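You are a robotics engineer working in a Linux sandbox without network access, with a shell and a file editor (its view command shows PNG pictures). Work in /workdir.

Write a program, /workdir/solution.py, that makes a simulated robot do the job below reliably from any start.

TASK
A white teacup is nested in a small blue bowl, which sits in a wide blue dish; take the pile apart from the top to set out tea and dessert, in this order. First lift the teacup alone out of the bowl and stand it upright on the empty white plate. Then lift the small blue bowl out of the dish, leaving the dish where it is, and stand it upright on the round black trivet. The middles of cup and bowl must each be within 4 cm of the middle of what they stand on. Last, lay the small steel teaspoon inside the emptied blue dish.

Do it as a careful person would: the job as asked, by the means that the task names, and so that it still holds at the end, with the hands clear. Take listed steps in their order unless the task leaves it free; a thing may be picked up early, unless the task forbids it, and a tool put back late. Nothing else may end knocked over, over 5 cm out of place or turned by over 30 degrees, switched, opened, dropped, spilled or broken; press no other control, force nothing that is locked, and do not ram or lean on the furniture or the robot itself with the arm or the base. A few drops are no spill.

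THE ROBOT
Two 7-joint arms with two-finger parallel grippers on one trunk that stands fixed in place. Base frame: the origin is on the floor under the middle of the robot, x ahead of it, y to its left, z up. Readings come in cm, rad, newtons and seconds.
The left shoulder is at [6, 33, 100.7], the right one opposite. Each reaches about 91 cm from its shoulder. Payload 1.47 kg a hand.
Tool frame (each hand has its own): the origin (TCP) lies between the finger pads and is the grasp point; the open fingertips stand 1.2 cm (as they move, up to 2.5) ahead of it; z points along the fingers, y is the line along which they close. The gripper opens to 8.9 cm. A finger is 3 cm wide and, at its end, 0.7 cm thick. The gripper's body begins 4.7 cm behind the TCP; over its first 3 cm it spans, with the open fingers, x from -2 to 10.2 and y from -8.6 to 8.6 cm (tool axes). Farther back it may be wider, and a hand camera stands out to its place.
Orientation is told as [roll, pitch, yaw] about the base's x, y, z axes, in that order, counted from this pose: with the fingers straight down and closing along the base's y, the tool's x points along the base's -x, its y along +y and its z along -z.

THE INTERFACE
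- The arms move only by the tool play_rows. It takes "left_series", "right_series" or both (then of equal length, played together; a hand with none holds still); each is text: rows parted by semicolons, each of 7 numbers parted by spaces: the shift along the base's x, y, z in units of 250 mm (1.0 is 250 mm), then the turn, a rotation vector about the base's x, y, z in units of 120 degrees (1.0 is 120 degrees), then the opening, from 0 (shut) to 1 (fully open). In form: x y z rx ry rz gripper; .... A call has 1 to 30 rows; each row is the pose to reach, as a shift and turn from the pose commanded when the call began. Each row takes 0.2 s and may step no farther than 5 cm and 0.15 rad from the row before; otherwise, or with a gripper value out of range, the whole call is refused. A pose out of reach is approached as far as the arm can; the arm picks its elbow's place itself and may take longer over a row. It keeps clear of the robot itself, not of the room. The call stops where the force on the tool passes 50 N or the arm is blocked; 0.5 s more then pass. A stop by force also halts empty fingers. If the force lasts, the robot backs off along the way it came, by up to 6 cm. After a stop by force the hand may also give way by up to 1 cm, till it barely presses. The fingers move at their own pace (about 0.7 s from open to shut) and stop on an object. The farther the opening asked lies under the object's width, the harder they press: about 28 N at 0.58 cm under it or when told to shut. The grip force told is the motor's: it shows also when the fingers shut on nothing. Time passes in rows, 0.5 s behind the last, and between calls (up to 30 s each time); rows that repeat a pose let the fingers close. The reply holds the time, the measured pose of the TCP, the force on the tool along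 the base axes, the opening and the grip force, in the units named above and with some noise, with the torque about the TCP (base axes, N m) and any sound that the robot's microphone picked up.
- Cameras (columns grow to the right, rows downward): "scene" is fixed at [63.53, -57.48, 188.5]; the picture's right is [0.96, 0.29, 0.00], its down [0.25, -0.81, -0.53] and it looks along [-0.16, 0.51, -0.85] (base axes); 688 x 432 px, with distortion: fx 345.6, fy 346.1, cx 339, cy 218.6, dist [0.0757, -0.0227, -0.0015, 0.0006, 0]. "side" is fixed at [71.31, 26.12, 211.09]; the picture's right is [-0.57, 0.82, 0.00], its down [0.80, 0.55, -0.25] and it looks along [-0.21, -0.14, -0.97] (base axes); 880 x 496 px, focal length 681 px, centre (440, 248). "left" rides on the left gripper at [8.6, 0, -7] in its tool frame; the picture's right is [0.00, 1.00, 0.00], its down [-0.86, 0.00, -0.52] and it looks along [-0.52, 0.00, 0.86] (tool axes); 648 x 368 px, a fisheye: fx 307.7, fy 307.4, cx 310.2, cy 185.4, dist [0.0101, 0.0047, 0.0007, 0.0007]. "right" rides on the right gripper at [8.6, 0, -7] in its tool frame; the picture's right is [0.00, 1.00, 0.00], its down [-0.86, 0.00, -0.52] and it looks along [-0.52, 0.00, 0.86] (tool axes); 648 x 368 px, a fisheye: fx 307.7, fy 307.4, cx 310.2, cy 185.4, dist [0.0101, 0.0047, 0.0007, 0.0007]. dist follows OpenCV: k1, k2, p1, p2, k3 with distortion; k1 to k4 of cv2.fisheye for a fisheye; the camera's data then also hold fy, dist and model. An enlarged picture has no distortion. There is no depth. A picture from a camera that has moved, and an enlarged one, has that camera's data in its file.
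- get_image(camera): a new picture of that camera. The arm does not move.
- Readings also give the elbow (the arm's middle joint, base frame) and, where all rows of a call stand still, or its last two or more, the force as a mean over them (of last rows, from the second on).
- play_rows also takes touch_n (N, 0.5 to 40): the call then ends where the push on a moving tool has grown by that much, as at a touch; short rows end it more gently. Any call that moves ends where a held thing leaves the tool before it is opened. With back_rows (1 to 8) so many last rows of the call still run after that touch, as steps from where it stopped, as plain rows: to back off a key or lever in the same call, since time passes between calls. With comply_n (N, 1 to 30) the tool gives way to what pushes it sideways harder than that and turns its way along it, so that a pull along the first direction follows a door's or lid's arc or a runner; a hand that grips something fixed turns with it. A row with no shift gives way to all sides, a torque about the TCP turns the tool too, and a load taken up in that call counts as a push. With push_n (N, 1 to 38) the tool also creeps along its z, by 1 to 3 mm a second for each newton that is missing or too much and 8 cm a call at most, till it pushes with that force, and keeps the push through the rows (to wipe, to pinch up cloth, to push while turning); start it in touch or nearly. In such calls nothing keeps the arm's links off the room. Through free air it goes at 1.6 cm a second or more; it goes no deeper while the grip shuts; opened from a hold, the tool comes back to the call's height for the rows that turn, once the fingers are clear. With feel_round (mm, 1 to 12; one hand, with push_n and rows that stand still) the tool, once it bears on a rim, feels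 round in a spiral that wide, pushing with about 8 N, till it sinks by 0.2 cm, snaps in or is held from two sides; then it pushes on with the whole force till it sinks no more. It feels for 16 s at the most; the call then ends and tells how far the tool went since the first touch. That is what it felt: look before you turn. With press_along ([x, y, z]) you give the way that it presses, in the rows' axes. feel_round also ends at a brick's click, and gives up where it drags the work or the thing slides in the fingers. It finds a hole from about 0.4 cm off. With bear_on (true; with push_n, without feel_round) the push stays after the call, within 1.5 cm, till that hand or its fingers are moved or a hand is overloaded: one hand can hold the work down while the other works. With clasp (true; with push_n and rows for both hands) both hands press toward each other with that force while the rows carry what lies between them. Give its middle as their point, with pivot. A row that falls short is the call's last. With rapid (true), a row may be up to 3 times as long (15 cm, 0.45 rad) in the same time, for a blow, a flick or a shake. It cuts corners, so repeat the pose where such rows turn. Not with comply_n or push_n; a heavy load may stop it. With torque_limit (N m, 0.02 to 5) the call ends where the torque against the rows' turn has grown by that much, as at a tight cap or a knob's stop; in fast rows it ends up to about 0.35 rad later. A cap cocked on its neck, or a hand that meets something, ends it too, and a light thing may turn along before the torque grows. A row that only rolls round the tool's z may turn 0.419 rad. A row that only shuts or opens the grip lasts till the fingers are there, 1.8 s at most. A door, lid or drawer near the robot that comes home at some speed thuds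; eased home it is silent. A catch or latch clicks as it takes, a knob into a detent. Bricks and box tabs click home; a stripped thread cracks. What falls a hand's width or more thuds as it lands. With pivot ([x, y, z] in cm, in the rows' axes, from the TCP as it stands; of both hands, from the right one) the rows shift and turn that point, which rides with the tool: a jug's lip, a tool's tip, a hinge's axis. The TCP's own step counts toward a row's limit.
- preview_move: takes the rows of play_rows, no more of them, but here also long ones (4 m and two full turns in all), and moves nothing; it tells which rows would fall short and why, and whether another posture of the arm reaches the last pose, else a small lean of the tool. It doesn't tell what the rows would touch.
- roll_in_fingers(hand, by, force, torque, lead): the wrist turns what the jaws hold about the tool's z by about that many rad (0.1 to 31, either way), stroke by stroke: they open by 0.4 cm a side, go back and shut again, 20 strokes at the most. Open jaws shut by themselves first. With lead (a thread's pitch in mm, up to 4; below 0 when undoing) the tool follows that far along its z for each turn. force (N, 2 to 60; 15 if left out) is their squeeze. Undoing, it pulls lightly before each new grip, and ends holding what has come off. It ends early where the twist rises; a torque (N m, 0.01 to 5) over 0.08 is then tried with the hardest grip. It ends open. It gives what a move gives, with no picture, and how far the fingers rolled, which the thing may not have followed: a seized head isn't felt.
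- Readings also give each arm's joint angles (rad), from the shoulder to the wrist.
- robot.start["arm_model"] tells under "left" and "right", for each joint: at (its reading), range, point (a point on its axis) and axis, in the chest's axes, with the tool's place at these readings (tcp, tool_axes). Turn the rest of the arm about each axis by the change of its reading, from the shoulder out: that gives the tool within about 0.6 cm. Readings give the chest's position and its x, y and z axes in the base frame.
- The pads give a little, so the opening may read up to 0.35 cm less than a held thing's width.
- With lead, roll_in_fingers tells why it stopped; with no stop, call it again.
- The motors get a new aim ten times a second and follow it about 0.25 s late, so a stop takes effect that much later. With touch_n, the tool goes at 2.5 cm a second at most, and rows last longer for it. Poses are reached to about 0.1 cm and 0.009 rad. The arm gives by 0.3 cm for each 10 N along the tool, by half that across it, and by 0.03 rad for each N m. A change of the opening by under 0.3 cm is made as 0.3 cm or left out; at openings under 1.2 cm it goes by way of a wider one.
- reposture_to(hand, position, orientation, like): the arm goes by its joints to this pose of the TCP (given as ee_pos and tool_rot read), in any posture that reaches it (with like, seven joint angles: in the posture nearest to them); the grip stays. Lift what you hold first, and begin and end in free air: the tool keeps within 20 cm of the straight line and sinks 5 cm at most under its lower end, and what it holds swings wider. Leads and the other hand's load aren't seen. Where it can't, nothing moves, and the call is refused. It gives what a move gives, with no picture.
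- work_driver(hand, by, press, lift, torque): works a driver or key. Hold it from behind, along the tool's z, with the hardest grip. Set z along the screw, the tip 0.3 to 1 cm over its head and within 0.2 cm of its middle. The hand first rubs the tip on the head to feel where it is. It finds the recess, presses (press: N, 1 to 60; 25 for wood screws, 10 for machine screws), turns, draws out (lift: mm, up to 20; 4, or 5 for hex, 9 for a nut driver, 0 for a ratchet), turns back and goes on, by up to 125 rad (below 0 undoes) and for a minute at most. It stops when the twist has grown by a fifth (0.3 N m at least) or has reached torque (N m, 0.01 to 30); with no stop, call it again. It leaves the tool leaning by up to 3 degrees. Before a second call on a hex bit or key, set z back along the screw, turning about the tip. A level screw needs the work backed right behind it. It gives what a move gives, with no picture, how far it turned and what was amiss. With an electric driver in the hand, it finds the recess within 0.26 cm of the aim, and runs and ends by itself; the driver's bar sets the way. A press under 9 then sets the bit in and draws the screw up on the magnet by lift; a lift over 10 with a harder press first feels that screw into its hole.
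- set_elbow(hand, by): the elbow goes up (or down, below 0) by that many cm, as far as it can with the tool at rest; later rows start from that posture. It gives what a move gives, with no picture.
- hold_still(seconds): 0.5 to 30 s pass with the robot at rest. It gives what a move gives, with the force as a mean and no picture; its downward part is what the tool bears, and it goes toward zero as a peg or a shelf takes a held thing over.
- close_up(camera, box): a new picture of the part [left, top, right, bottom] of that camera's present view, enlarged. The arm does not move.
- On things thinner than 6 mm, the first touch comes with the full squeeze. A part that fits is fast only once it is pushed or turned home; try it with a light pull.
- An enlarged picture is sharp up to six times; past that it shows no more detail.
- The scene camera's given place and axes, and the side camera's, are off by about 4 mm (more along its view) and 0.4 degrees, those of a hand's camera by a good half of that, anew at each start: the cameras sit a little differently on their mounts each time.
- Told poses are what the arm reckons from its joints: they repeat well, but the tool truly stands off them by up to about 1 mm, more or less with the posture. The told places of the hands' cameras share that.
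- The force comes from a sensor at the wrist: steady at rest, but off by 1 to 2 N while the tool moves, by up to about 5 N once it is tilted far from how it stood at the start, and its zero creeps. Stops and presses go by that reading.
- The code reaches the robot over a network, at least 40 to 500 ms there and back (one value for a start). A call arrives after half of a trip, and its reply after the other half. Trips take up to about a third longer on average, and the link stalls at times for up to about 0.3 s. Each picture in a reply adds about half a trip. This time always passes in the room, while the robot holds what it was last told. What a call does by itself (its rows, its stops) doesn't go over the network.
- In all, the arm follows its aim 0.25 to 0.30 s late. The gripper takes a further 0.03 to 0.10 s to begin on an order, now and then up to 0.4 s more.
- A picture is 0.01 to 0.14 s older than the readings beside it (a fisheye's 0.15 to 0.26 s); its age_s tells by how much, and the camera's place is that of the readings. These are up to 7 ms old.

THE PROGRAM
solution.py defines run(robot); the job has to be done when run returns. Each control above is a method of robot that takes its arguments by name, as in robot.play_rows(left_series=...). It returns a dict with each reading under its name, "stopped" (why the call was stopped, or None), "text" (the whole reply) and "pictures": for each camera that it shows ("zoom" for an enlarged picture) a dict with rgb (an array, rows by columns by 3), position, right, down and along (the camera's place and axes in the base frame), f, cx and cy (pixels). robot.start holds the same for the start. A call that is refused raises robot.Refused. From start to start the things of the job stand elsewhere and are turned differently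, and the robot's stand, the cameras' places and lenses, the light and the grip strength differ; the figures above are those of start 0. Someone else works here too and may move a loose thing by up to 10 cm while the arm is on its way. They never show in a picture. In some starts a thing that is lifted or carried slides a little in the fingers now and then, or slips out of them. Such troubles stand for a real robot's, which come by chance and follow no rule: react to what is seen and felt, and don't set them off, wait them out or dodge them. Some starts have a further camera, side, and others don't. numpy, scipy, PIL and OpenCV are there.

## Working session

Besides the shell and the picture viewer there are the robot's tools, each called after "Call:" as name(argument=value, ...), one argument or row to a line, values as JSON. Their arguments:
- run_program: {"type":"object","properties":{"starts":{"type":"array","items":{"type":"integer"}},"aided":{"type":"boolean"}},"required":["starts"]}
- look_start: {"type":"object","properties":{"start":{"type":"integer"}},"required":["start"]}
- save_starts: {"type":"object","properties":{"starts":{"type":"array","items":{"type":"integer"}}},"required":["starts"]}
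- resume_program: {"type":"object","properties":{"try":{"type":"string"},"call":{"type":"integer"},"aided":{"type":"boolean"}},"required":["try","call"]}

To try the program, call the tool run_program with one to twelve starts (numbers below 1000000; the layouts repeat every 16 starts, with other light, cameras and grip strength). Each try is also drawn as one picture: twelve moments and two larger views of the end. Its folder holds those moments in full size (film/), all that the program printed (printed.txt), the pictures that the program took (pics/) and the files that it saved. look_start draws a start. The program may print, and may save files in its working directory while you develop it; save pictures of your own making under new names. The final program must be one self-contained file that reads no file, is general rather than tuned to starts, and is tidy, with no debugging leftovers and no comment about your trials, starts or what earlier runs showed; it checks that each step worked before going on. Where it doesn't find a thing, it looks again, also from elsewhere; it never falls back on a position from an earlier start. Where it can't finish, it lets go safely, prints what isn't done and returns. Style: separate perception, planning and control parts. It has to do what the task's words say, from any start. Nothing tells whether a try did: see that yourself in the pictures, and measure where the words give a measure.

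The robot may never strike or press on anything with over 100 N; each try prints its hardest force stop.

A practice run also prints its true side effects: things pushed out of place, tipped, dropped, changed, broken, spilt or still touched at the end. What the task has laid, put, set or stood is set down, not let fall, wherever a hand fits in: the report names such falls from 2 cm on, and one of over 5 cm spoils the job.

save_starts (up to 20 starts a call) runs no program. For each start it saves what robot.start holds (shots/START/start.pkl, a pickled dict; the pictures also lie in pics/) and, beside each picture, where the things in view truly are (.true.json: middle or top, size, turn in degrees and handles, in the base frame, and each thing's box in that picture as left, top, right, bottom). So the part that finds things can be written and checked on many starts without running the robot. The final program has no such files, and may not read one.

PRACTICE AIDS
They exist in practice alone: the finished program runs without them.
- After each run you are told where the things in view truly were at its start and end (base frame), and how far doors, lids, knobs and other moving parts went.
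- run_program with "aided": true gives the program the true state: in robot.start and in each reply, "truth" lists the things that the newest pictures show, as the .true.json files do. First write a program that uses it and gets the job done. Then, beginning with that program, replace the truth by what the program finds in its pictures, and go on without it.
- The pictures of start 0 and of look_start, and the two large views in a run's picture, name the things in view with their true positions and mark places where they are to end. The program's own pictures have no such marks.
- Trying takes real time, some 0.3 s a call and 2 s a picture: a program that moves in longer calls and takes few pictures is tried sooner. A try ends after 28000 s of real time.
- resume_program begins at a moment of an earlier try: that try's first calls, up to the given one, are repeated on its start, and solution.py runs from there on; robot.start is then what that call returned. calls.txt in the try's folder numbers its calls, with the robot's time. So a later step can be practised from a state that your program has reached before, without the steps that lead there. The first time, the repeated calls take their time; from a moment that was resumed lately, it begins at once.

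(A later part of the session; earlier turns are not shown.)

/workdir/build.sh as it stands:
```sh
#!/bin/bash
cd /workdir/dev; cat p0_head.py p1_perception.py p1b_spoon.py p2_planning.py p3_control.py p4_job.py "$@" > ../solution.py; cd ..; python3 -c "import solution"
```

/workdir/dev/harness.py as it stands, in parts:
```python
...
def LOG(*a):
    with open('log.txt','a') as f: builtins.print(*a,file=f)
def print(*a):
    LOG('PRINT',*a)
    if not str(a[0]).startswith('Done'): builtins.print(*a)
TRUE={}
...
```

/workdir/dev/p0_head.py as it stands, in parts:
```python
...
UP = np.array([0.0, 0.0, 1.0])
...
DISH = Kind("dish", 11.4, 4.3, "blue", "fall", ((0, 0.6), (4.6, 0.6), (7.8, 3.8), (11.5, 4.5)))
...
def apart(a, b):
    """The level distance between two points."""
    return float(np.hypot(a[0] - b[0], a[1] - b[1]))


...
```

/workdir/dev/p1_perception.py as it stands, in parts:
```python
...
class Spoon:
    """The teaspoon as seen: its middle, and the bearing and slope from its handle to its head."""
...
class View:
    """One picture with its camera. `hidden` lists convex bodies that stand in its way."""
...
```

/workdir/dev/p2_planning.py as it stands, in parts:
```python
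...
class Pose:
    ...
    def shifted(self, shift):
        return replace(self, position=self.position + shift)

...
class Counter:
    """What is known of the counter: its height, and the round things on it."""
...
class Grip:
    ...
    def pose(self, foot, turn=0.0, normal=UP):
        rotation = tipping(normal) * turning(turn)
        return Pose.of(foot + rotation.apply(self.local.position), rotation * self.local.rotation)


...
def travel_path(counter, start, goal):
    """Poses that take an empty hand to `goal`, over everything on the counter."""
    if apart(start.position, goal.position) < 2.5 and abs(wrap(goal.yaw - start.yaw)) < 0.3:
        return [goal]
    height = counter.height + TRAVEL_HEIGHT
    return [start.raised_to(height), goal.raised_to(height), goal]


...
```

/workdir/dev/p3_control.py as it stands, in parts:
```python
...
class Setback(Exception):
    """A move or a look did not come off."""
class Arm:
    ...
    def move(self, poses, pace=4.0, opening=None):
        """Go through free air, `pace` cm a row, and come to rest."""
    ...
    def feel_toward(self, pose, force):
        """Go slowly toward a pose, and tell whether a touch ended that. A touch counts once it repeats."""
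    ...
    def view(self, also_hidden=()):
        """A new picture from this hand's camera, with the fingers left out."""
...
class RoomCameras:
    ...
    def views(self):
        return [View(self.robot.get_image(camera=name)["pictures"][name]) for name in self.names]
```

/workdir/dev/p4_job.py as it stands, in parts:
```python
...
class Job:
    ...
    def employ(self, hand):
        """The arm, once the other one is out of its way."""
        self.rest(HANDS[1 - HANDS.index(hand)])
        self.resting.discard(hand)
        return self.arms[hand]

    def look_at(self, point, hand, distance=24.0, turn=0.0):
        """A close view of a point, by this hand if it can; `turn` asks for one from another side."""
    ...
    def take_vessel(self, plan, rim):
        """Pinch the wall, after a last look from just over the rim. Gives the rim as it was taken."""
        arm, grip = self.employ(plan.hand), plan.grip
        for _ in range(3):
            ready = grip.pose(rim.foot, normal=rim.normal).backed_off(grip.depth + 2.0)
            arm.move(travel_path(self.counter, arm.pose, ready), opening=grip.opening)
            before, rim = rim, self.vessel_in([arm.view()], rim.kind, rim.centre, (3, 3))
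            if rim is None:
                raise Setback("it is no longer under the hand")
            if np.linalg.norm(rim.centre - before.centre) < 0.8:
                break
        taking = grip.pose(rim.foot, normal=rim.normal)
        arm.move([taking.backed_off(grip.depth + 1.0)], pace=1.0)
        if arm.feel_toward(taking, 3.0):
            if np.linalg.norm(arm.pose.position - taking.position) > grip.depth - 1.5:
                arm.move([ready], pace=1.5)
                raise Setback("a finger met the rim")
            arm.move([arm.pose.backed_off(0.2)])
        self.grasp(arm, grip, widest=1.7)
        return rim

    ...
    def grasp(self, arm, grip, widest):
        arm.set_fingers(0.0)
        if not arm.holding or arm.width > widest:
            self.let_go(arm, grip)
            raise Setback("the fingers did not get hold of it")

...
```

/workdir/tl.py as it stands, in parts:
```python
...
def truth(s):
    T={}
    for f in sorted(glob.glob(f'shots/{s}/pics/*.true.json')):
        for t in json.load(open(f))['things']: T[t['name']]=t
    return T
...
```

```bash
cd /workdir && cat dev/harness.py dev/h_spoon.py tl.py mont.py; cat runs/010_start11/log.txt | cut -c1-220
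```

```text
# ---------------- development harness ----------------
import builtins, time as _time
def LOG(*a):
    with open('log.txt','a') as f: builtins.print(*a,file=f)
def print(*a):
    LOG('PRINT',*a)
    if not str(a[0]).startswith('Done'): builtins.print(*a)
TRUE={}
TN={CUP:'teacup',BOWL:'rice bowl',DISH:'serving dish',PLATE:'side plate',TRIVET:'trivet',None:'teaspoon'}
def r1(v,n=1): return [round(float(x),n) for x in np.ravel(v)]
class Spy:
    def __init__(s,r): s._r=r; s.start=r.start; s.Refused=r.Refused; s.n=0; s.upd(r.start)
    def upd(s,o):
        for t in o.get('truth',[]):
            if t['name'] in TN.values():
                old=TRUE.get(t['name'])
                if old is None or np.abs(np.array(old['centre'])-t['centre']).max()>0.15 or abs(old['tilt']-t['tilt'])>1: LOG('       TRUE',t['name'],t['centre'],'yaw',t['yaw'],'tilt',t['tilt'],t['foot_top_z'])
                TRUE[t['name']]=t
    def __getattr__(s,name):
        def f(**k):
            s.n+=1
            o=getattr(s._r,name)(**k)
            if name=='play_rows':
                h='left' if 'left_series' in k else 'right'
                st=o['stopped'] or ''
                st='TOUCH' if 'changed by as much' in st else st
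                LOG(s.n,h[0],'t',o['time_s'],r1(o[h+'_ee_pos']),r1(np.degrees(o[h+'_tool_rot']),0),'F',o[h+'_contact_force'],'w',o[h+'_grip_width'],'elb',r1(o[h+'_elbow'],0),'j7',o[h+'_joint angles'][6],st,*[l for l in o['text'].split('\n') if not l.startswith(('left','right','chest','time_s','stopped'))])
            elif name=='preview_move':
                if 'every row' not in o['text']: LOG(s.n,'preview',o['text'])
            else: LOG(s.n,name,k)
            s.upd(o); return o
        return f
def true_foot(kind):
    t=TRUE.get(TN[kind])
    if t is None: return None
    c=np.array(t['centre'],float); c[2]=t['foot_top_z'][0]
    if kind is CUP: c=c-1.3*heading(np.radians(t['yaw']))+[0,0,0.05]
    return c
_find_rim=find_rim
def find_rim(views,kind,centre,half,fh,freedom):
    t0=_time.process_time(); r=_find_rim(views,kind,centre,half,fh,freedom); tf=true_foot(kind)
    cam='hand' if views[0].picture.get('model')=='fisheye' else 'room'
    if r is None: LOG('   SEE',cam,kind.name,'NONE')
    else: LOG('   SEE',cam,kind.name,'dof',freedom,r1(r.foot),'score %.2f tilt %.0f'%(r.score,np.degrees(r.tilt)),'dist %.0f'%np.linalg.norm(r.centre-views[0].position),'err',None if tf is None else r1(r.foot-tf,2),'cpu %.1f'%(_time.process_time()-t0))
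    return r
_find_handle=find_handle
def find_handle(v,c):
    h=_find_handle(v,c); LOG('   HANDLE %.0f'%np.degrees(wrap(h)),'true',TRUE.get('teacup',{}).get('yaw')); return h
_choose=Job.choose
def choose(self,thing,*a):
    t0=_time.process_time(); p=_choose(self,thing,*a); l=p.grip.local
    LOG('   PLAN',p.hand,'at',r1(l.position),'lean %.0f yaw %.0f turn %.0f cost %.2f'%(np.degrees(np.arccos(l.back[2])),np.degrees(l.yaw),np.degrees(p.turn),p.cost),'cpu %.1f'%(_time.process_time()-t0)); return p
Job.choose=choose
_run=run
def run(robot): _run(Spy(robot))
def find_spoon(self):
    self.room.views()
    c=np.array(TRUE['teaspoon']['centre']); self.look_at(c+np.random.uniform(-1.5,1.5,3)*[1,1,0],'right')
    t=TRUE['teaspoon']; LOG('SPOONPIC',self.robot.n,t['centre'],t['yaw'])
    return Spoon(np.array(t['centre']),np.radians(t['yaw']))
Job.find_spoon=find_spoon
import pickle,json,glob,sys
def truth(s):
    T={}
    for f in sorted(glob.glob(f'shots/{s}/pics/*.true.json')):
        for t in json.load(open(f))['things']: T[t['name']]=t
    return T
def start(s): return pickle.load(open(f'shots/{s}/start.pkl','rb'))
if __name__=='__main__':
  for s in map(int,sys.argv[1:]):
    st=start(s)
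    print('==',s,st['left_ee_pos'],st['right_ee_pos'],st['left_tool_rot'],st['chest position'],{c:(p['rgb'].shape[:2],p['f'],p.get('model'),list(map(float,p['position']))) for c,p in st['pictures'].items()})
    for n,t in sorted(truth(s).items()): print('  ',n,t['centre'],t['size'],t['yaw'],t['tilt'],t['foot_top_z'],t.get('handles'))

import numpy as np, cv2
def load(path):
    p=json.load(open(path[:-4]+'.json')); p={k:(np.array(v) if isinstance(v,list) else v) for k,v in p.items()}
    p['rgb']=cv2.imread(path)[:,:,::-1].copy(); return p
import sys,cv2,numpy as np
def mont(ims,out,cols=3,W=640,H=420):
    T=[]
    for im in ims:
        if isinstance(im,str):
            n=im; im=cv2.imread(im)
        else: n=None
        s=min(W/im.shape[1],H/im.shape[0]); im=cv2.resize(im,None,fx=s,fy=s,interpolation=cv2.INTER_AREA if s<1 else cv2.INTER_CUBIC)[:H,:W]
        t=np.zeros((H,W,3),np.uint8); t[:im.shape[0],:im.shape[1]]=im
        if n: cv2.putText(t,n[-28:],(3,12),0,.4,(0,0,255),1)
        T.append(t)
    while len(T)%cols: T.append(np.zeros((H,W,3),np.uint8))
    cv2.imwrite(out,np.vstack([np.hstack(T[i:i+cols]) for i in range(0,len(T),cols)]))
if __name__=='__main__':
    mont(sys.argv[5:],sys.argv[1],int(sys.argv[2]),int(sys.argv[3]),int(sys.argv[4]))
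       TRUE teacup [64.0, 9.9, 95.1] yaw -90.0 tilt 1 [91.9, 98.3]
       TRUE side plate [63.5, 45.7, 91.0] yaw 153.0 tilt 0 [90.0, 92.0]
       TRUE rice bowl [64.0, 9.9, 93.3] yaw -90.0 tilt 0 [90.6, 95.9]
       TRUE trivet [62.4, -17.3, 90.9] yaw -93.0 tilt 0 [90.0, 91.8]
       TRUE teaspoon [56.7, -49.0, 90.7] yaw 28.0 tilt 0 [90.0, 91.4]
       TRUE serving dish [64.0, 10.0, 92.2] yaw -90.0 tilt 0 [90.0, 94.5]
1 get_image {'camera': 'scene'}
2 get_image {'camera': 'side'}
   SEE room dish dof 3 [63.6, 12.3, 89.0] score 1.00 tilt 0 dist 121 err [-0.37, 2.3, -1.03] cpu 0.4
   SEE room dish dof 2 [63.6, 12.3, 89.0] score 1.00 tilt 0 dist 121 err [-0.37, 2.3, -1.03] cpu 0.1
   SEE room plate dof 2 [63.1, 48.7, 89.0] score 0.93 tilt 0 dist 148 err [-0.36, 2.96, -1.03] cpu 0.1
   SEE room trivet dof 2 [62.0, -15.6, 89.0] score 1.00 tilt 0 dist 109 err [-0.37, 1.72, -1.03] cpu 0.1
3 r t 4.5 [34.0, -33.1, 117.0] [-0.0, 0.0, -90.0] F [0.1, 0.0, 0.2] w 8.88 elb [-6.0, -37.0, 128.0] j7 -1.463 
4 preview left hand would fall short: row 6, 7, 8, 9 (row 6: joint 7 at its end (1 is at the shoulder); short by 2.3 cm and 1.902 rad; another posture of the arm reaches the last pose)
5 preview left hand would fall short: row 5, 6, 7, 8, 9 (row 5: the arm would meet the robot's body; short by 2.5 cm and 2.077 rad; another posture of the arm reaches the last pose)
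6 preview left hand would fall short: row 5, 6, 7, 8 (row 5: joint 7 at its end (1 is at the shoulder); short by 3.2 cm and 2.234 rad; another posture of the arm reaches the last pose)
8 l t 9.3 [59.6, 14.8, 114.1] [12.0, -2.0, -100.0] F [-0.2, 0.0, 0.0] w 8.88 elb [16.0, 32.0, 129.0] j7 1.803 
9 get_image {'camera': 'left'}
   SEE hand dish dof 3 [64.2, 9.6, 89.6] score 0.98 tilt 0 dist 31 err [0.23, -0.37, -0.42] cpu 0.1
   SEE room plate dof 2 [63.2, 45.4, 89.6] score 1.00 tilt 0 dist 145 err [-0.33, -0.32, -0.42] cpu 0.1
   SEE room trivet dof 2 [62.1, -15.9, 89.6] score 1.00 tilt 0 dist 109 err [-0.28, 1.42, -0.42] cpu 0.1
PRINT Done: find the crockery
11 l t 11.4 [61.0, 10.1, 111.2] [12.0, -2.0, -102.0] F [-0.2, -0.2, 0.3] w 8.88 elb [19.0, 31.0, 127.0] j7 1.876 
12 get_image {'camera': 'left'}
   SEE hand teacup dof 5 [64.1, 10.8, 91.7] score 1.00 tilt 1 dist 22 err [0.08, -0.43, -0.27] cpu 0.2
13 get_image {'camera': 'scene'}
14 get_image {'camera': 'side'}
   SEE room plate dof 2 [63.2, 45.4, 89.6] score 0.99 tilt 0 dist 145 err [-0.33, -0.32, -0.42] cpu 0.1
   SEE hand small bowl dof 2 [64.2, 9.5, 90.2] score 0.54 tilt 0 dist 24 err [0.23, -0.35, -0.42] cpu 0.1
   HANDLE -90 true -90.0
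   PLAN left at [-3.6, -2.2, 5.9] lean 10 yaw 122 turn 0 cost 0.84 cpu 0.1
16 l t 17.9 [59.9, 8.1, 102.3] [-10.0, 0.0, 122.0] F [-0.1, -0.3, 0.2] w 2.08 elb [23.0, 32.0, 125.0] j7 -0.243 
17 get_image {'camera': 'left'}
   SEE hand teacup dof 5 [64.1, 11.3, 91.3] score 0.89 tilt 1 dist 16 err [0.08, 0.1, -0.64] cpu 0.3
18 l t 19.9 [59.9, 8.7, 101.1] [-10.0, 0.0, 122.0] F [-0.3, -0.2, 0.0] w 2.08 elb [23.0, 33.0, 125.0] j7 -0.241 
19 l t 22.2 [60.2, 8.9, 98.7] [-10.0, 0.0, 122.0] F [0.1, -0.8, 0.9] w 2.08 elb [23.0, 33.0, 125.0] j7 -0.229 TOUCH
20 l t 23.5 [60.2, 8.9, 98.7] [-10.0, -0.0, 122.0] F [-0.4, -0.3, 1.1] w 2.08 elb [23.0, 33.0, 125.0] j7 -0.23 TOUCH
21 l t 25.1 [59.9, 8.1, 102.2] [-10.0, -0.0, 121.0] F [-0.2, -0.3, 0.0] w 2.08 elb [23.0, 32.0, 125.0] j7 -0.258 
PRINT stand the teacup on the plate: a finger met the rim
23 l t 27.0 [60.7, 12.6, 111.0] [-8.0, 9.0, 119.0] F [-0.3, -0.5, 0.1] w 8.84 elb [19.0, 34.0, 127.0] j7 -0.506 
24 get_image {'camera': 'left'}
   SEE hand teacup dof 5 [64.2, 10.9, 91.6] score 1.00 tilt 2 dist 22 err [0.11, -0.29, -0.39] cpu 0.2
25 get_image {'camera': 'scene'}
26 get_image {'camera': 'side'}
   SEE room plate dof 2 [63.2, 45.4, 89.6] score 0.98 tilt 0 dist 145 err [-0.32, -0.31, -0.42] cpu 0.1
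   SEE hand small bowl dof 2 [64.0, 9.8, 90.2] score 0.60 tilt 0 dist 24 err [0.01, -0.08, -0.42] cpu 0.1
   HANDLE -90 true -90.0
   PLAN left at [-2.9, -3.1, 5.9] lean 10 yaw 137 turn 0 cost 0.74 cpu 0.1
28 l t 30.5 [60.6, 7.4, 102.1] [-10.0, 0.0, 137.0] F [-0.3, -0.2, 0.1] w 2.16 elb [24.0, 31.0, 124.0] j7 0.014 
29 get_image {'camera': 'left'}
   SEE hand teacup dof 5 [64.0, 11.1, 91.4] score 0.91 tilt 0 dist 16 err [-0.06, -0.07, -0.53] cpu 0.3
30 l t 32.4 [60.7, 7.7, 101.0] [-10.0, 0.0, 137.0] F [-0.3, -0.4, 0.0] w 2.16 elb [24.0, 31.0, 124.0] j7 0.016 
31 l t 35.2 [61.1, 8.0, 98.0] [-10.0, 0.0, 137.0] F [-0.5, 0.4, 1.6] w 2.12 elb [25.0, 32.0, 124.0] j7 0.037 TOUCH
32 l t 36.5 [61.0, 8.1, 98.1] [-10.0, 0.0, 137.0] F [-0.1, 0.3, 1.3] w 2.12 elb [25.0, 32.0, 124.0] j7 0.035 TOUCH
33 l t 37.8 [61.0, 8.0, 98.2] [-10.0, 0.0, 137.0] F [-0.4, -0.4, -0.2] w 2.16 elb [25.0, 32.0, 124.0] j7 0.026 
34 l t 39.3 [61.0, 8.0, 98.2] [-10.0, 0.0, 137.0] F [-0.4, -0.8, -0.2] w 0.64 elb [25.0, 32.0, 124.0] j7 0.024 
       TRUE teacup [63.9, 9.8, 95.1] yaw -89.0 tilt 4 [91.6, 98.6]
35 l t 43.8 [60.3, 42.3, 99.2] [-10.0, -0.0, 137.0] F [-0.5, -0.1, -1.5] w 0.64 elb [15.0, 38.0, 129.0] j7 -0.702 
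       TRUE teacup [63.2, 44.1, 96.0] yaw -88.0 tilt 2 [92.8, 99.3]
36 get_image {'camera': 'left'}
   SEE hand plate dof 2 [63.4, 45.7, 89.6] score 0.76 tilt 0 dist 18 err [-0.13, 0.01, -0.42] cpu 0.0
37 l t 46.5 [60.4, 42.4, 96.9] [-10.0, 0.0, 137.0] F [-0.3, -0.2, -1.6] w 0.64 elb [16.0, 38.0, 128.0] j7 -0.674 TOUCH
       TRUE teacup [63.3, 44.2, 93.8] yaw -88.0 tilt 2 [90.5, 97.2]
38 l t 47.6 [60.4, 42.3, 96.9] [-10.0, 0.0, 137.0] F [-0.6, -0.5, 0.3] w 0.64 elb [16.0, 38.0, 128.0] j7 -0.672 TOUCH
39 get_image {'camera': 'left'}
   SEE hand plate dof 2 [63.4, 45.7, 89.6] score 0.72 tilt 0 dist 16 err [-0.15, 0.04, -0.42] cpu 0.0
40 l t 49.3 [60.4, 42.3, 96.9] [-10.0, 0.0, 137.0] F [-0.8, -0.6, 0.1] w 2.08 elb [16.0, 38.0, 128.0] j7 -0.672 
       TRUE teacup [63.3, 44.1, 93.7] yaw -89.0 tilt 0 [90.6, 96.8]
41 l t 51.2 [59.7, 41.6, 102.2] [-10.0, 0.0, 137.0] F [-0.2, -0.4, 0.1] w 2.08 elb [14.0, 37.0, 129.0] j7 -0.724 
43 l t 53.0 [59.5, 45.4, 111.0] [-10.0, 6.0, 131.0] F [-0.5, -0.2, 0.0] w 8.88 elb [13.0, 36.0, 129.0] j7 -1.009 
44 get_image {'camera': 'left'}
   SEE hand teacup dof 5 [63.3, 45.0, 90.3] score 1.00 tilt 2 dist 23 err [0.05, -0.39, -0.3] cpu 0.2
   SEE hand plate dof 2 [63.5, 45.7, 89.6] score 0.99 tilt 0 dist 28 err [0.02, 0.02, -0.42] cpu 0.1
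PRINT Done: stand the teacup on the plate
45 l t 56.2 [34.1, 32.9, 117.6] [0.0, 0.0, 90.0] F [-0.3, -0.4, 0.4] w 8.88 elb [-3.0, 21.0, 126.0] j7 -1.925 
47 r t 59.8 [59.2, 5.1, 108.9] [21.0, 12.0, -82.0] F [-0.4, 0.3, 0.4] w 8.88 elb [18.0, -26.0, 127.0] j7 -1.018 
48 get_image {'camera': 'right'}
   SEE hand small bowl dof 5 [63.9, 10.1, 91.0] score 1.00 tilt 2 dist 23 err [-0.11, 0.3, 0.41] cpu 0.2
49 get_image {'camera': 'scene'}
50 get_image {'camera': 'side'}
   SEE room trivet dof 2 [62.1, -15.9, 89.6] score 1.00 tilt 0 dist 109 err [-0.28, 1.42, -0.42] cpu 0.1
   PLAN right at [-2.9, -5.0, 5.0] lean 19 yaw 150 turn 0 cost 0.16 cpu 0.2
52 r t 66.0 [60.2, 3.7, 100.5] [-19.0, 0.0, 150.0] F [0.2, 0.6, 0.1] w 2.41 elb [20.0, -24.0, 126.0] j7 0.96 
53 get_image {'camera': 'right'}
   SEE hand small bowl dof 5 [64.2, 9.8, 90.7] score 1.00 tilt 0 dist 17 err [0.24, 0.02, 0.14] cpu 0.1
54 r t 67.8 [60.8, 3.9, 99.2] [-19.0, 0.0, 150.0] F [0.3, 0.7, 0.4] w 2.41 elb [20.0, -24.0, 125.0] j7 0.963 
55 r t 70.7 [61.2, 4.8, 96.3] [-19.0, 0.0, 150.0] F [0.0, 1.3, 1.0] w 2.37 elb [21.0, -23.0, 124.0] j7 0.96 TOUCH
56 r t 72.0 [61.4, 4.8, 96.2] [-19.0, 0.0, 150.0] F [1.0, 1.1, 0.5] w 2.37 elb [21.0, -23.0, 124.0] j7 0.955 TOUCH
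57 r t 73.3 [61.3, 4.7, 96.3] [-19.0, 0.0, 150.0] F [-0.2, 1.1, 0.7] w 2.37 elb [21.0, -23.0, 124.0] j7 0.955 
58 r t 75.0 [61.3, 4.6, 96.3] [-19.0, 0.0, 150.0] F [-0.1, 0.0, 0.0] w 1.04 elb [21.0, -23.0, 124.0] j7 0.956 
       TRUE rice bowl [64.2, 9.9, 93.3] yaw -93.0 tilt 1 [90.5, 96.1]
59 r t 78.7 [59.2, -20.8, 98.2] [-19.0, -0.0, 150.0] F [0.1, 0.6, -1.2] w 1.0 elb [14.0, -31.0, 129.0] j7 0.464 
       TRUE rice bowl [62.3, -15.5, 95.5] yaw -93.0 tilt 6 [92.0, 98.9]
60 get_image {'camera': 'right'}
   SEE hand trivet dof 2 [62.6, -17.1, 89.6] score 0.58 tilt 0 dist 17 err [0.2, 0.18, -0.42] cpu 0.0
61 r t 80.4 [59.7, -22.0, 98.2] [-19.0, 0.0, 150.0] F [0.2, 0.6, -1.1] w 1.0 elb [14.0, -32.0, 129.0] j7 0.431 
       TRUE rice bowl [62.8, -16.7, 95.6] yaw -93.0 tilt 7 [92.0, 99.1]
62 get_image {'camera': 'right'}
   SEE hand trivet dof 2 [62.6, -17.1, 89.6] score 0.72 tilt 0 dist 18 err [0.15, 0.22, -0.42] cpu 0.0
63 r t 82.2 [59.9, -22.0, 97.8] [-20.0, 1.0, 150.0] F [0.1, 0.9, 4.7] w 0.52 elb [14.0, -32.0, 129.0] j7 0.414 TOUCH
       TRUE rice bowl [63.0, -16.8, 94.6] yaw -93.0 tilt 4 [91.4, 97.8]
64 r t 83.4 [59.9, -22.1, 97.8] [-20.0, 0.0, 150.0] F [0.9, 0.8, 1.1] w 0.52 elb [14.0, -32.0, 129.0] j7 0.417 TOUCH
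65 get_image {'camera': 'right'}
   SEE hand trivet dof 2 [62.5, -17.1, 89.6] score 0.72 tilt 0 dist 18 err [0.14, 0.19, -0.42] cpu 0.0
66 r t 85.1 [59.7, -22.1, 97.8] [-19.0, -0.0, 150.0] F [0.3, 0.4, 0.0] w 2.41 elb [14.0, -32.0, 129.0] j7 0.429 
       TRUE rice bowl [62.9, -16.8, 94.5] yaw -93.0 tilt 0 [91.8, 97.1]
67 r t 86.9 [58.9, -23.5, 102.7] [-19.0, -0.0, 150.0] F [-0.1, 0.3, 0.0] w 2.41 elb [13.0, -32.0, 130.0] j7 0.454 
69 r t 89.1 [62.0, -16.7, 110.5] [0.0, 0.0, 156.0] F [0.2, 0.3, 0.1] w 8.88 elb [22.0, -28.0, 125.0] j7 0.681 
70 get_image {'camera': 'right'}
   SEE hand small bowl dof 5 [63.2, -17.0, 92.0] score 1.00 tilt 3 dist 22 err [0.35, -0.2, 0.19] cpu 0.1
   SEE hand trivet dof 2 [62.5, -17.2, 89.6] score 0.81 tilt 0 dist 28 err [0.1, 0.08, -0.42] cpu 0.0
PRINT Done: stand the small bowl on the trivet
71 get_image {'camera': 'scene'}
72 get_image {'camera': 'side'}
74 r t 92.9 [54.8, -49.7, 106.4] [0.0, -0.0, 161.0] F [-0.1, 0.6, 0.0] w 8.88 elb [15.0, -35.0, 129.0] j7 -0.031 
75 get_image {'camera': 'right'}
SPOONPIC 75 [56.7, -49.0, 90.7] 28.0
   PLAN right at [-0.1, -0.1, 3.0] lean 18 yaw -152 turn 0 cost 0.87 cpu 0.0
77 r t 97.0 [56.6, -49.1, 95.5] [0.0, 18.0, -152.0] F [-0.1, 0.4, 0.2] w 2.56 elb [13.0, -35.0, 129.0] j7 -1.098 
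78 r t 99.7 [56.6, -49.1, 92.9] [-0.0, 18.0, -152.0] F [0.2, 0.2, 1.0] w 2.56 elb [14.0, -35.0, 129.0] j7 -1.145 TOUCH
79 r t 101.0 [56.6, -49.1, 92.9] [-0.0, 18.0, -152.0] F [0.0, 0.2, 1.0] w 2.56 elb [14.0, -35.0, 129.0] j7 -1.145 TOUCH
80 r t 102.2 [56.6, -49.1, 93.1] [-0.0, 18.0, -152.0] F [0.3, 0.2, 0.0] w 2.56 elb [14.0, -35.0, 129.0] j7 -1.143 
81 r t 103.7 [56.6, -49.1, 93.1] [-0.0, 18.0, -152.0] F [0.2, 0.2, 0.1] w 0.64 elb [14.0, -35.0, 129.0] j7 -1.143 
       TRUE teaspoon [56.7, -49.0, 90.7] yaw 28.0 tilt 2 [90.0, 91.5]
82 r t 110.2 [64.1, 9.6, 98.0] [0.0, 18.0, -152.0] F [-0.1, -0.1, -0.6] w 0.64 elb [24.0, -20.0, 121.0] j7 0.223 
       TRUE teaspoon [64.2, 9.6, 95.6] yaw 28.0 tilt 2 [94.8, 96.4]
83 get_image {'camera': 'right'}
   SEE hand dish dof 2 [64.3, 10.5, 89.6] score 0.49 tilt 0 dist 15 err [0.28, 0.47, -0.42] cpu 0.0
84 r t 112.7 [64.1, 9.6, 95.7] [0.0, 18.0, -152.0] F [-0.1, 0.6, -0.1] w 0.64 elb [24.0, -20.0, 120.0] j7 0.229 TOUCH
       TRUE teaspoon [64.2, 9.6, 93.2] yaw 28.0 tilt 2 [92.3, 94.1]
85 r t 114.1 [64.1, 9.6, 95.5] [0.0, 18.0, -152.0] F [0.4, 0.6, 0.1] w 0.64 elb [24.0, -20.0, 120.0] j7 0.23 TOUCH
86 get_image {'camera': 'right'}
   SEE hand dish NONE
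87 get_image {'camera': 'scene'}
88 get_image {'camera': 'side'}
   SEE room dish dof 2 [63.7, 11.9, 89.6] score 0.76 tilt 0 dist 121 err [-0.33, 1.88, -0.42] cpu 0.0
89 r t 116.3 [64.1, 9.6, 95.5] [0.0, 18.0, -152.0] F [-0.2, 0.3, 0.0] w 2.6 elb [24.0, -20.0, 120.0] j7 0.22 
90 r t 118.0 [63.0, 9.0, 99.3] [0.0, 18.0, -152.0] F [0.3, 0.1, -0.1] w 2.6 elb [23.0, -21.0, 122.0] j7 0.216 
91 get_image {'camera': 'scene'}
92 get_image {'camera': 'side'}
94 r t 120.4 [59.2, 6.4, 107.1] [0.0, 24.0, -144.0] F [0.1, -0.1, 0.0] w 8.84 elb [18.0, -25.0, 127.0] j7 0.04 
95 get_image {'camera': 'right'}
SPOONPIC 95 [64.1, 9.7, 93.1] 27.0
PRINT Done: lay the teaspoon in the dish
96 r t 124.2 [34.0, -32.9, 117.6] [0.0, 0.0, -90.0] F [0.2, 0.2, -0.5] w 8.84 elb [-5.0, -38.0, 128.0] j7 -1.424 
```

```bash
cd /workdir && python3 tl.py 0 | cut -c1-250; python3 - <<'E'
from tl import *
import collections,os
c=collections.Counter()
for s in os.listdir('shots'):
    if s.isdigit(): c.update(truth(int(s)).keys())
print(c)
for s in range(16):
    T=truth(s); print(s,*[(n[:6],T[n]['centre'][:2]) for n in ('serving dish','side plate','trivet','teaspoon')],T['teaspoon']['yaw'])
E
cat dev/t2.py
```

```text
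== 0 [33.13, 20.86, 121.84] [35.74, -16.09, 120.35] [0.001, 0.0, 0.0] [0.01, -0.0, 100.7] {'scene': ((432, 688), 345.6, 'radial', [63.53, -57.48, 188.5]), 'right': ((368, 648), 307.7, 'fisheye', [27.18, -16.12, 127.4]), 'left': ((368, 648), 307.7, 'f
   rice bowl [54.0, 9.9, 93.3] [11.7, 11.5, 5.3] -90.0 0 [90.6, 95.9] None
   serving dish [54.0, 10.0, 92.2] [23.0, 22.6, 4.5] -90.0 0 [90.0, 94.5] None
   side plate [53.8, 51.0, 91.0] [20.0, 19.7, 2.0] -48.0 0 [90.0, 92.0] None
   teacup [54.0, 9.9, 95.1] [11.2, 8.6, 6.2] -90.0 1 [91.9, 98.3] [[54.0, 4.7, 96.1]]
   teaspoon [61.7, -38.1, 90.7] [14.0, 2.9, 1.4] -44.0 0 [90.0, 91.4] [[60.3, -36.8, 90.7]]
   trivet [55.0, -18.9, 90.9] [18.0, 18.0, 1.8] -27.0 0 [90.0, 91.8] None
Counter({'teacup': 76, 'side plate': 76, 'rice bowl': 76, 'trivet': 76, 'teaspoon': 76, 'serving dish': 76, 'left burner knob': 6, 'middle burner knob': 1})
0 ('servin', [54.0, 10.0]) ('side p', [53.8, 51.0]) ('trivet', [55.0, -18.9]) ('teaspo', [61.7, -38.1]) -44.0
1 ('servin', [64.0, 15.0]) ('side p', [64.2, 59.6]) ('trivet', [60.7, -9.3]) ('teaspo', [68.1, -43.7]) -121.0
2 ('servin', [59.0, 5.0]) ('side p', [56.8, 53.9]) ('trivet', [60.6, -21.6]) ('teaspo', [56.7, -38.6]) -33.0
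3 ('servin', [59.0, 15.0]) ('side p', [52.7, 44.7]) ('trivet', [61.1, -10.5]) ('teaspo', [60.6, -30.2]) 15.0
4 ('servin', [54.0, 10.0]) ('side p', [54.8, 53.2]) ('trivet', [49.8, -25.5]) ('teaspo', [59.9, -42.7]) -42.0
5 ('servin', [59.0, 10.0]) ('side p', [55.1, 50.6]) ('trivet', [52.9, -16.5]) ('teaspo', [50.4, -42.3]) 160.0
6 ('servin', [54.0, 5.0]) ('side p', [51.7, 33.8]) ('trivet', [49.3, -20.6]) ('teaspo', [52.1, -39.3]) 128.0
7 ('servin', [54.0, 10.0]) ('side p', [54.0, 56.3]) ('trivet', [50.1, -22.4]) ('teaspo', [56.8, -46.8]) 94.0
8 ('servin', [64.0, 5.0]) ('side p', [66.2, 33.8]) ('trivet', [67.8, -27.7]) ('teaspo', [65.6, -49.7]) 72.0
9 ('servin', [64.0, 5.0]) ('side p', [61.1, 34.9]) ('trivet', [60.6, -20.0]) ('teaspo', [70.1, -37.1]) -160.0
10 ('servin', [59.0, 10.0]) ('side p', [54.8, 55.6]) ('trivet', [61.1, -15.7]) ('teaspo', [58.6, -48.9]) -139.0
11 ('servin', [64.0, 10.0]) ('side p', [63.5, 45.7]) ('trivet', [62.4, -17.3]) ('teaspo', [56.7, -49.0]) 28.0
12 ('servin', [59.0, 5.0]) ('side p', [57.2, 36.0]) ('trivet', [56.5, -19.5]) ('teaspo', [53.8, -50.1]) 60.0
13 ('servin', [64.0, 10.0]) ('side p', [64.8, 49.8]) ('trivet', [59.2, -15.1]) ('teaspo', [58.6, -44.2]) -102.0
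14 ('servin', [59.0, 15.0]) ('side p', [54.4, 62.5]) ('trivet', [59.2, -8.4]) ('teaspo', [57.8, -30.8]) -74.0
15 ('servin', [64.0, 10.0]) ('side p', [62.3, 45.9]) ('trivet', [61.6, -20.8]) ('teaspo', [69.0, -42.7]) 177.0
import sys,os,time; sys.path[:0]=['/workdir','/workdir/dev']
from tl import *
cv2.setNumThreads(1)
exec(''.join(open('/workdir/dev/'+f).read() for f in['p0_head.py','p1_perception.py','p1b_spoon.py']))
S=sorted(map(int,os.listdir('shots')))
cam=sys.argv[1]
R=[];B=[]
t0=time.time()
for s in S:
    st=start(s);T=truth(s);v=View(st['pictures'][cam])
    cs=spoon_candidates(v,np.array([60,0,90.7]),(20,70),5); fs=[fit_spoon(v,c) for c in cs]; n='teaspoon'
    ok=lambda f:apart(f.centre,T[n]['centre'])<3 and abs(wrap(f.angle-np.radians(T[n]['yaw'])))<.2
    g=max([(c.score,f.score,*spoon_looks(v,f),apart(f.centre,T[n]['centre'])) for c,f in zip(cs,fs) if ok(f)],default=(0,)*5); b=max([(c.score,f.score,*spoon_looks(v,f),*(f.centre-T['serving dish']['centre'])[:2]) for c,f in zip(cs,fs) if apart(f.centre,T[n]['centre'])>5],default=(0,)*6)
    R.append((s,*g,*b))
np.set_printoptions(precision=2,suppress=True,linewidth=200)
r=np.array(R); print('min',r.min(0)[1:],'\nmed',np.median(r,0)[1:],'\nmax',r.max(0)[1:]); print(r[np.argsort(r[:,2]-r[:,7])[:12]])
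print(time.time()-t0)
```

View /workdir/start0/pics/000_scene.png

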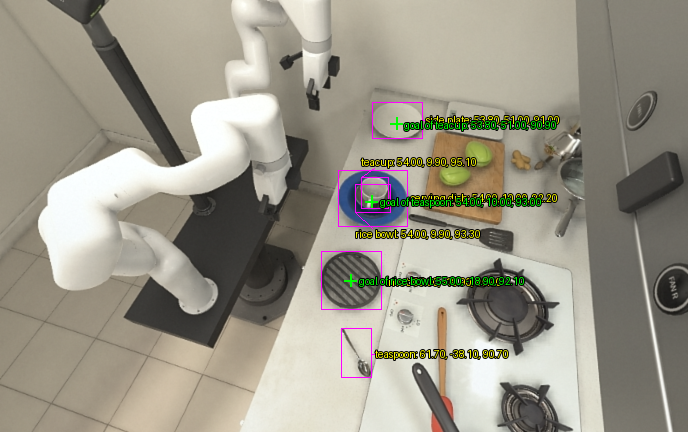

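```bash
cd /workdir && df -h . | tail -1 && du -sh runs shots && sed -i 's/> grip.depth - 1.5:/> grip.depth - 0.9:/' dev/p4_job.py && cat >> dev/harness.py <<'E'
import pickle
NV=[0]; TAG=['']
_vinit=View.__init__
def vinit(self,picture,hidden=()):
    _vinit(self,picture,hidden); NV[0]+=1
    p=dict(picture); p['rgb']=cv2.imencode('.png',np.asarray(p['rgb'],np.uint8),[cv2.IMWRITE_PNG_COMPRESSION,1])[1]
    pickle.dump((p,list(hidden),dict(TRUE),TAG[0]),open('view%03d.pkl'%NV[0],'wb')); LOG('   VIEW',NV[0],TAG[0])
View.__init__=vinit
E
cat > dev/h_spoon.py <<'E'
def find_spoon(self):
    TAG[0]='room'; self.room.views()
    c=np.array(TRUE['teaspoon']['centre'])
    if None not in self.last_seen:
        TAG[0]='far'; self.look_at(np.array([self.counter.rims[DISH].centre[0],-38,92.0]),'right',36.0)
        c=np.array(TRUE['teaspoon']['centre'])
    TAG[0]='near'; self.look_at(c+np.random.uniform(-1.5,1.5,3)*[1,1,0],'right')
    t=TRUE['teaspoon']; TAG[0]=''
    return Spoon(np.array(t['centre']),np.radians(t['yaw']))
Job.find_spoon=find_spoon
def take_spoon(self, plan, spoon):
    arm, grip = self.employ(plan.hand), plan.grip
    taking = grip.pose(spoon.foot, normal=spoon.normal)
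    arm.move(travel_path(self.counter, arm.pose, taking.shifted(4.0 * UP)), pace=3.0, opening=grip.opening)
    TAG[0]='last'; arm.view(); TAG[0]=''
    if apart(TRUE['teaspoon']['centre'],spoon.centre)>1: raise Setback('spoon moved')
    arm.move([taking.shifted(1.5*UP)],pace=1.5)
    if arm.feel_toward(taking.shifted(-1.2 * UP), 2.0):
        arm.move([arm.pose.shifted(0.2 * UP)])
    self.grasp(arm, grip, widest=1.5)
Job.take_spoon=take_spoon
E
./build.sh harness.py h_spoon.py
```

```text
/dev/vda        252G  2.0G   80G   3% /
146M	runs
392M	shots
```

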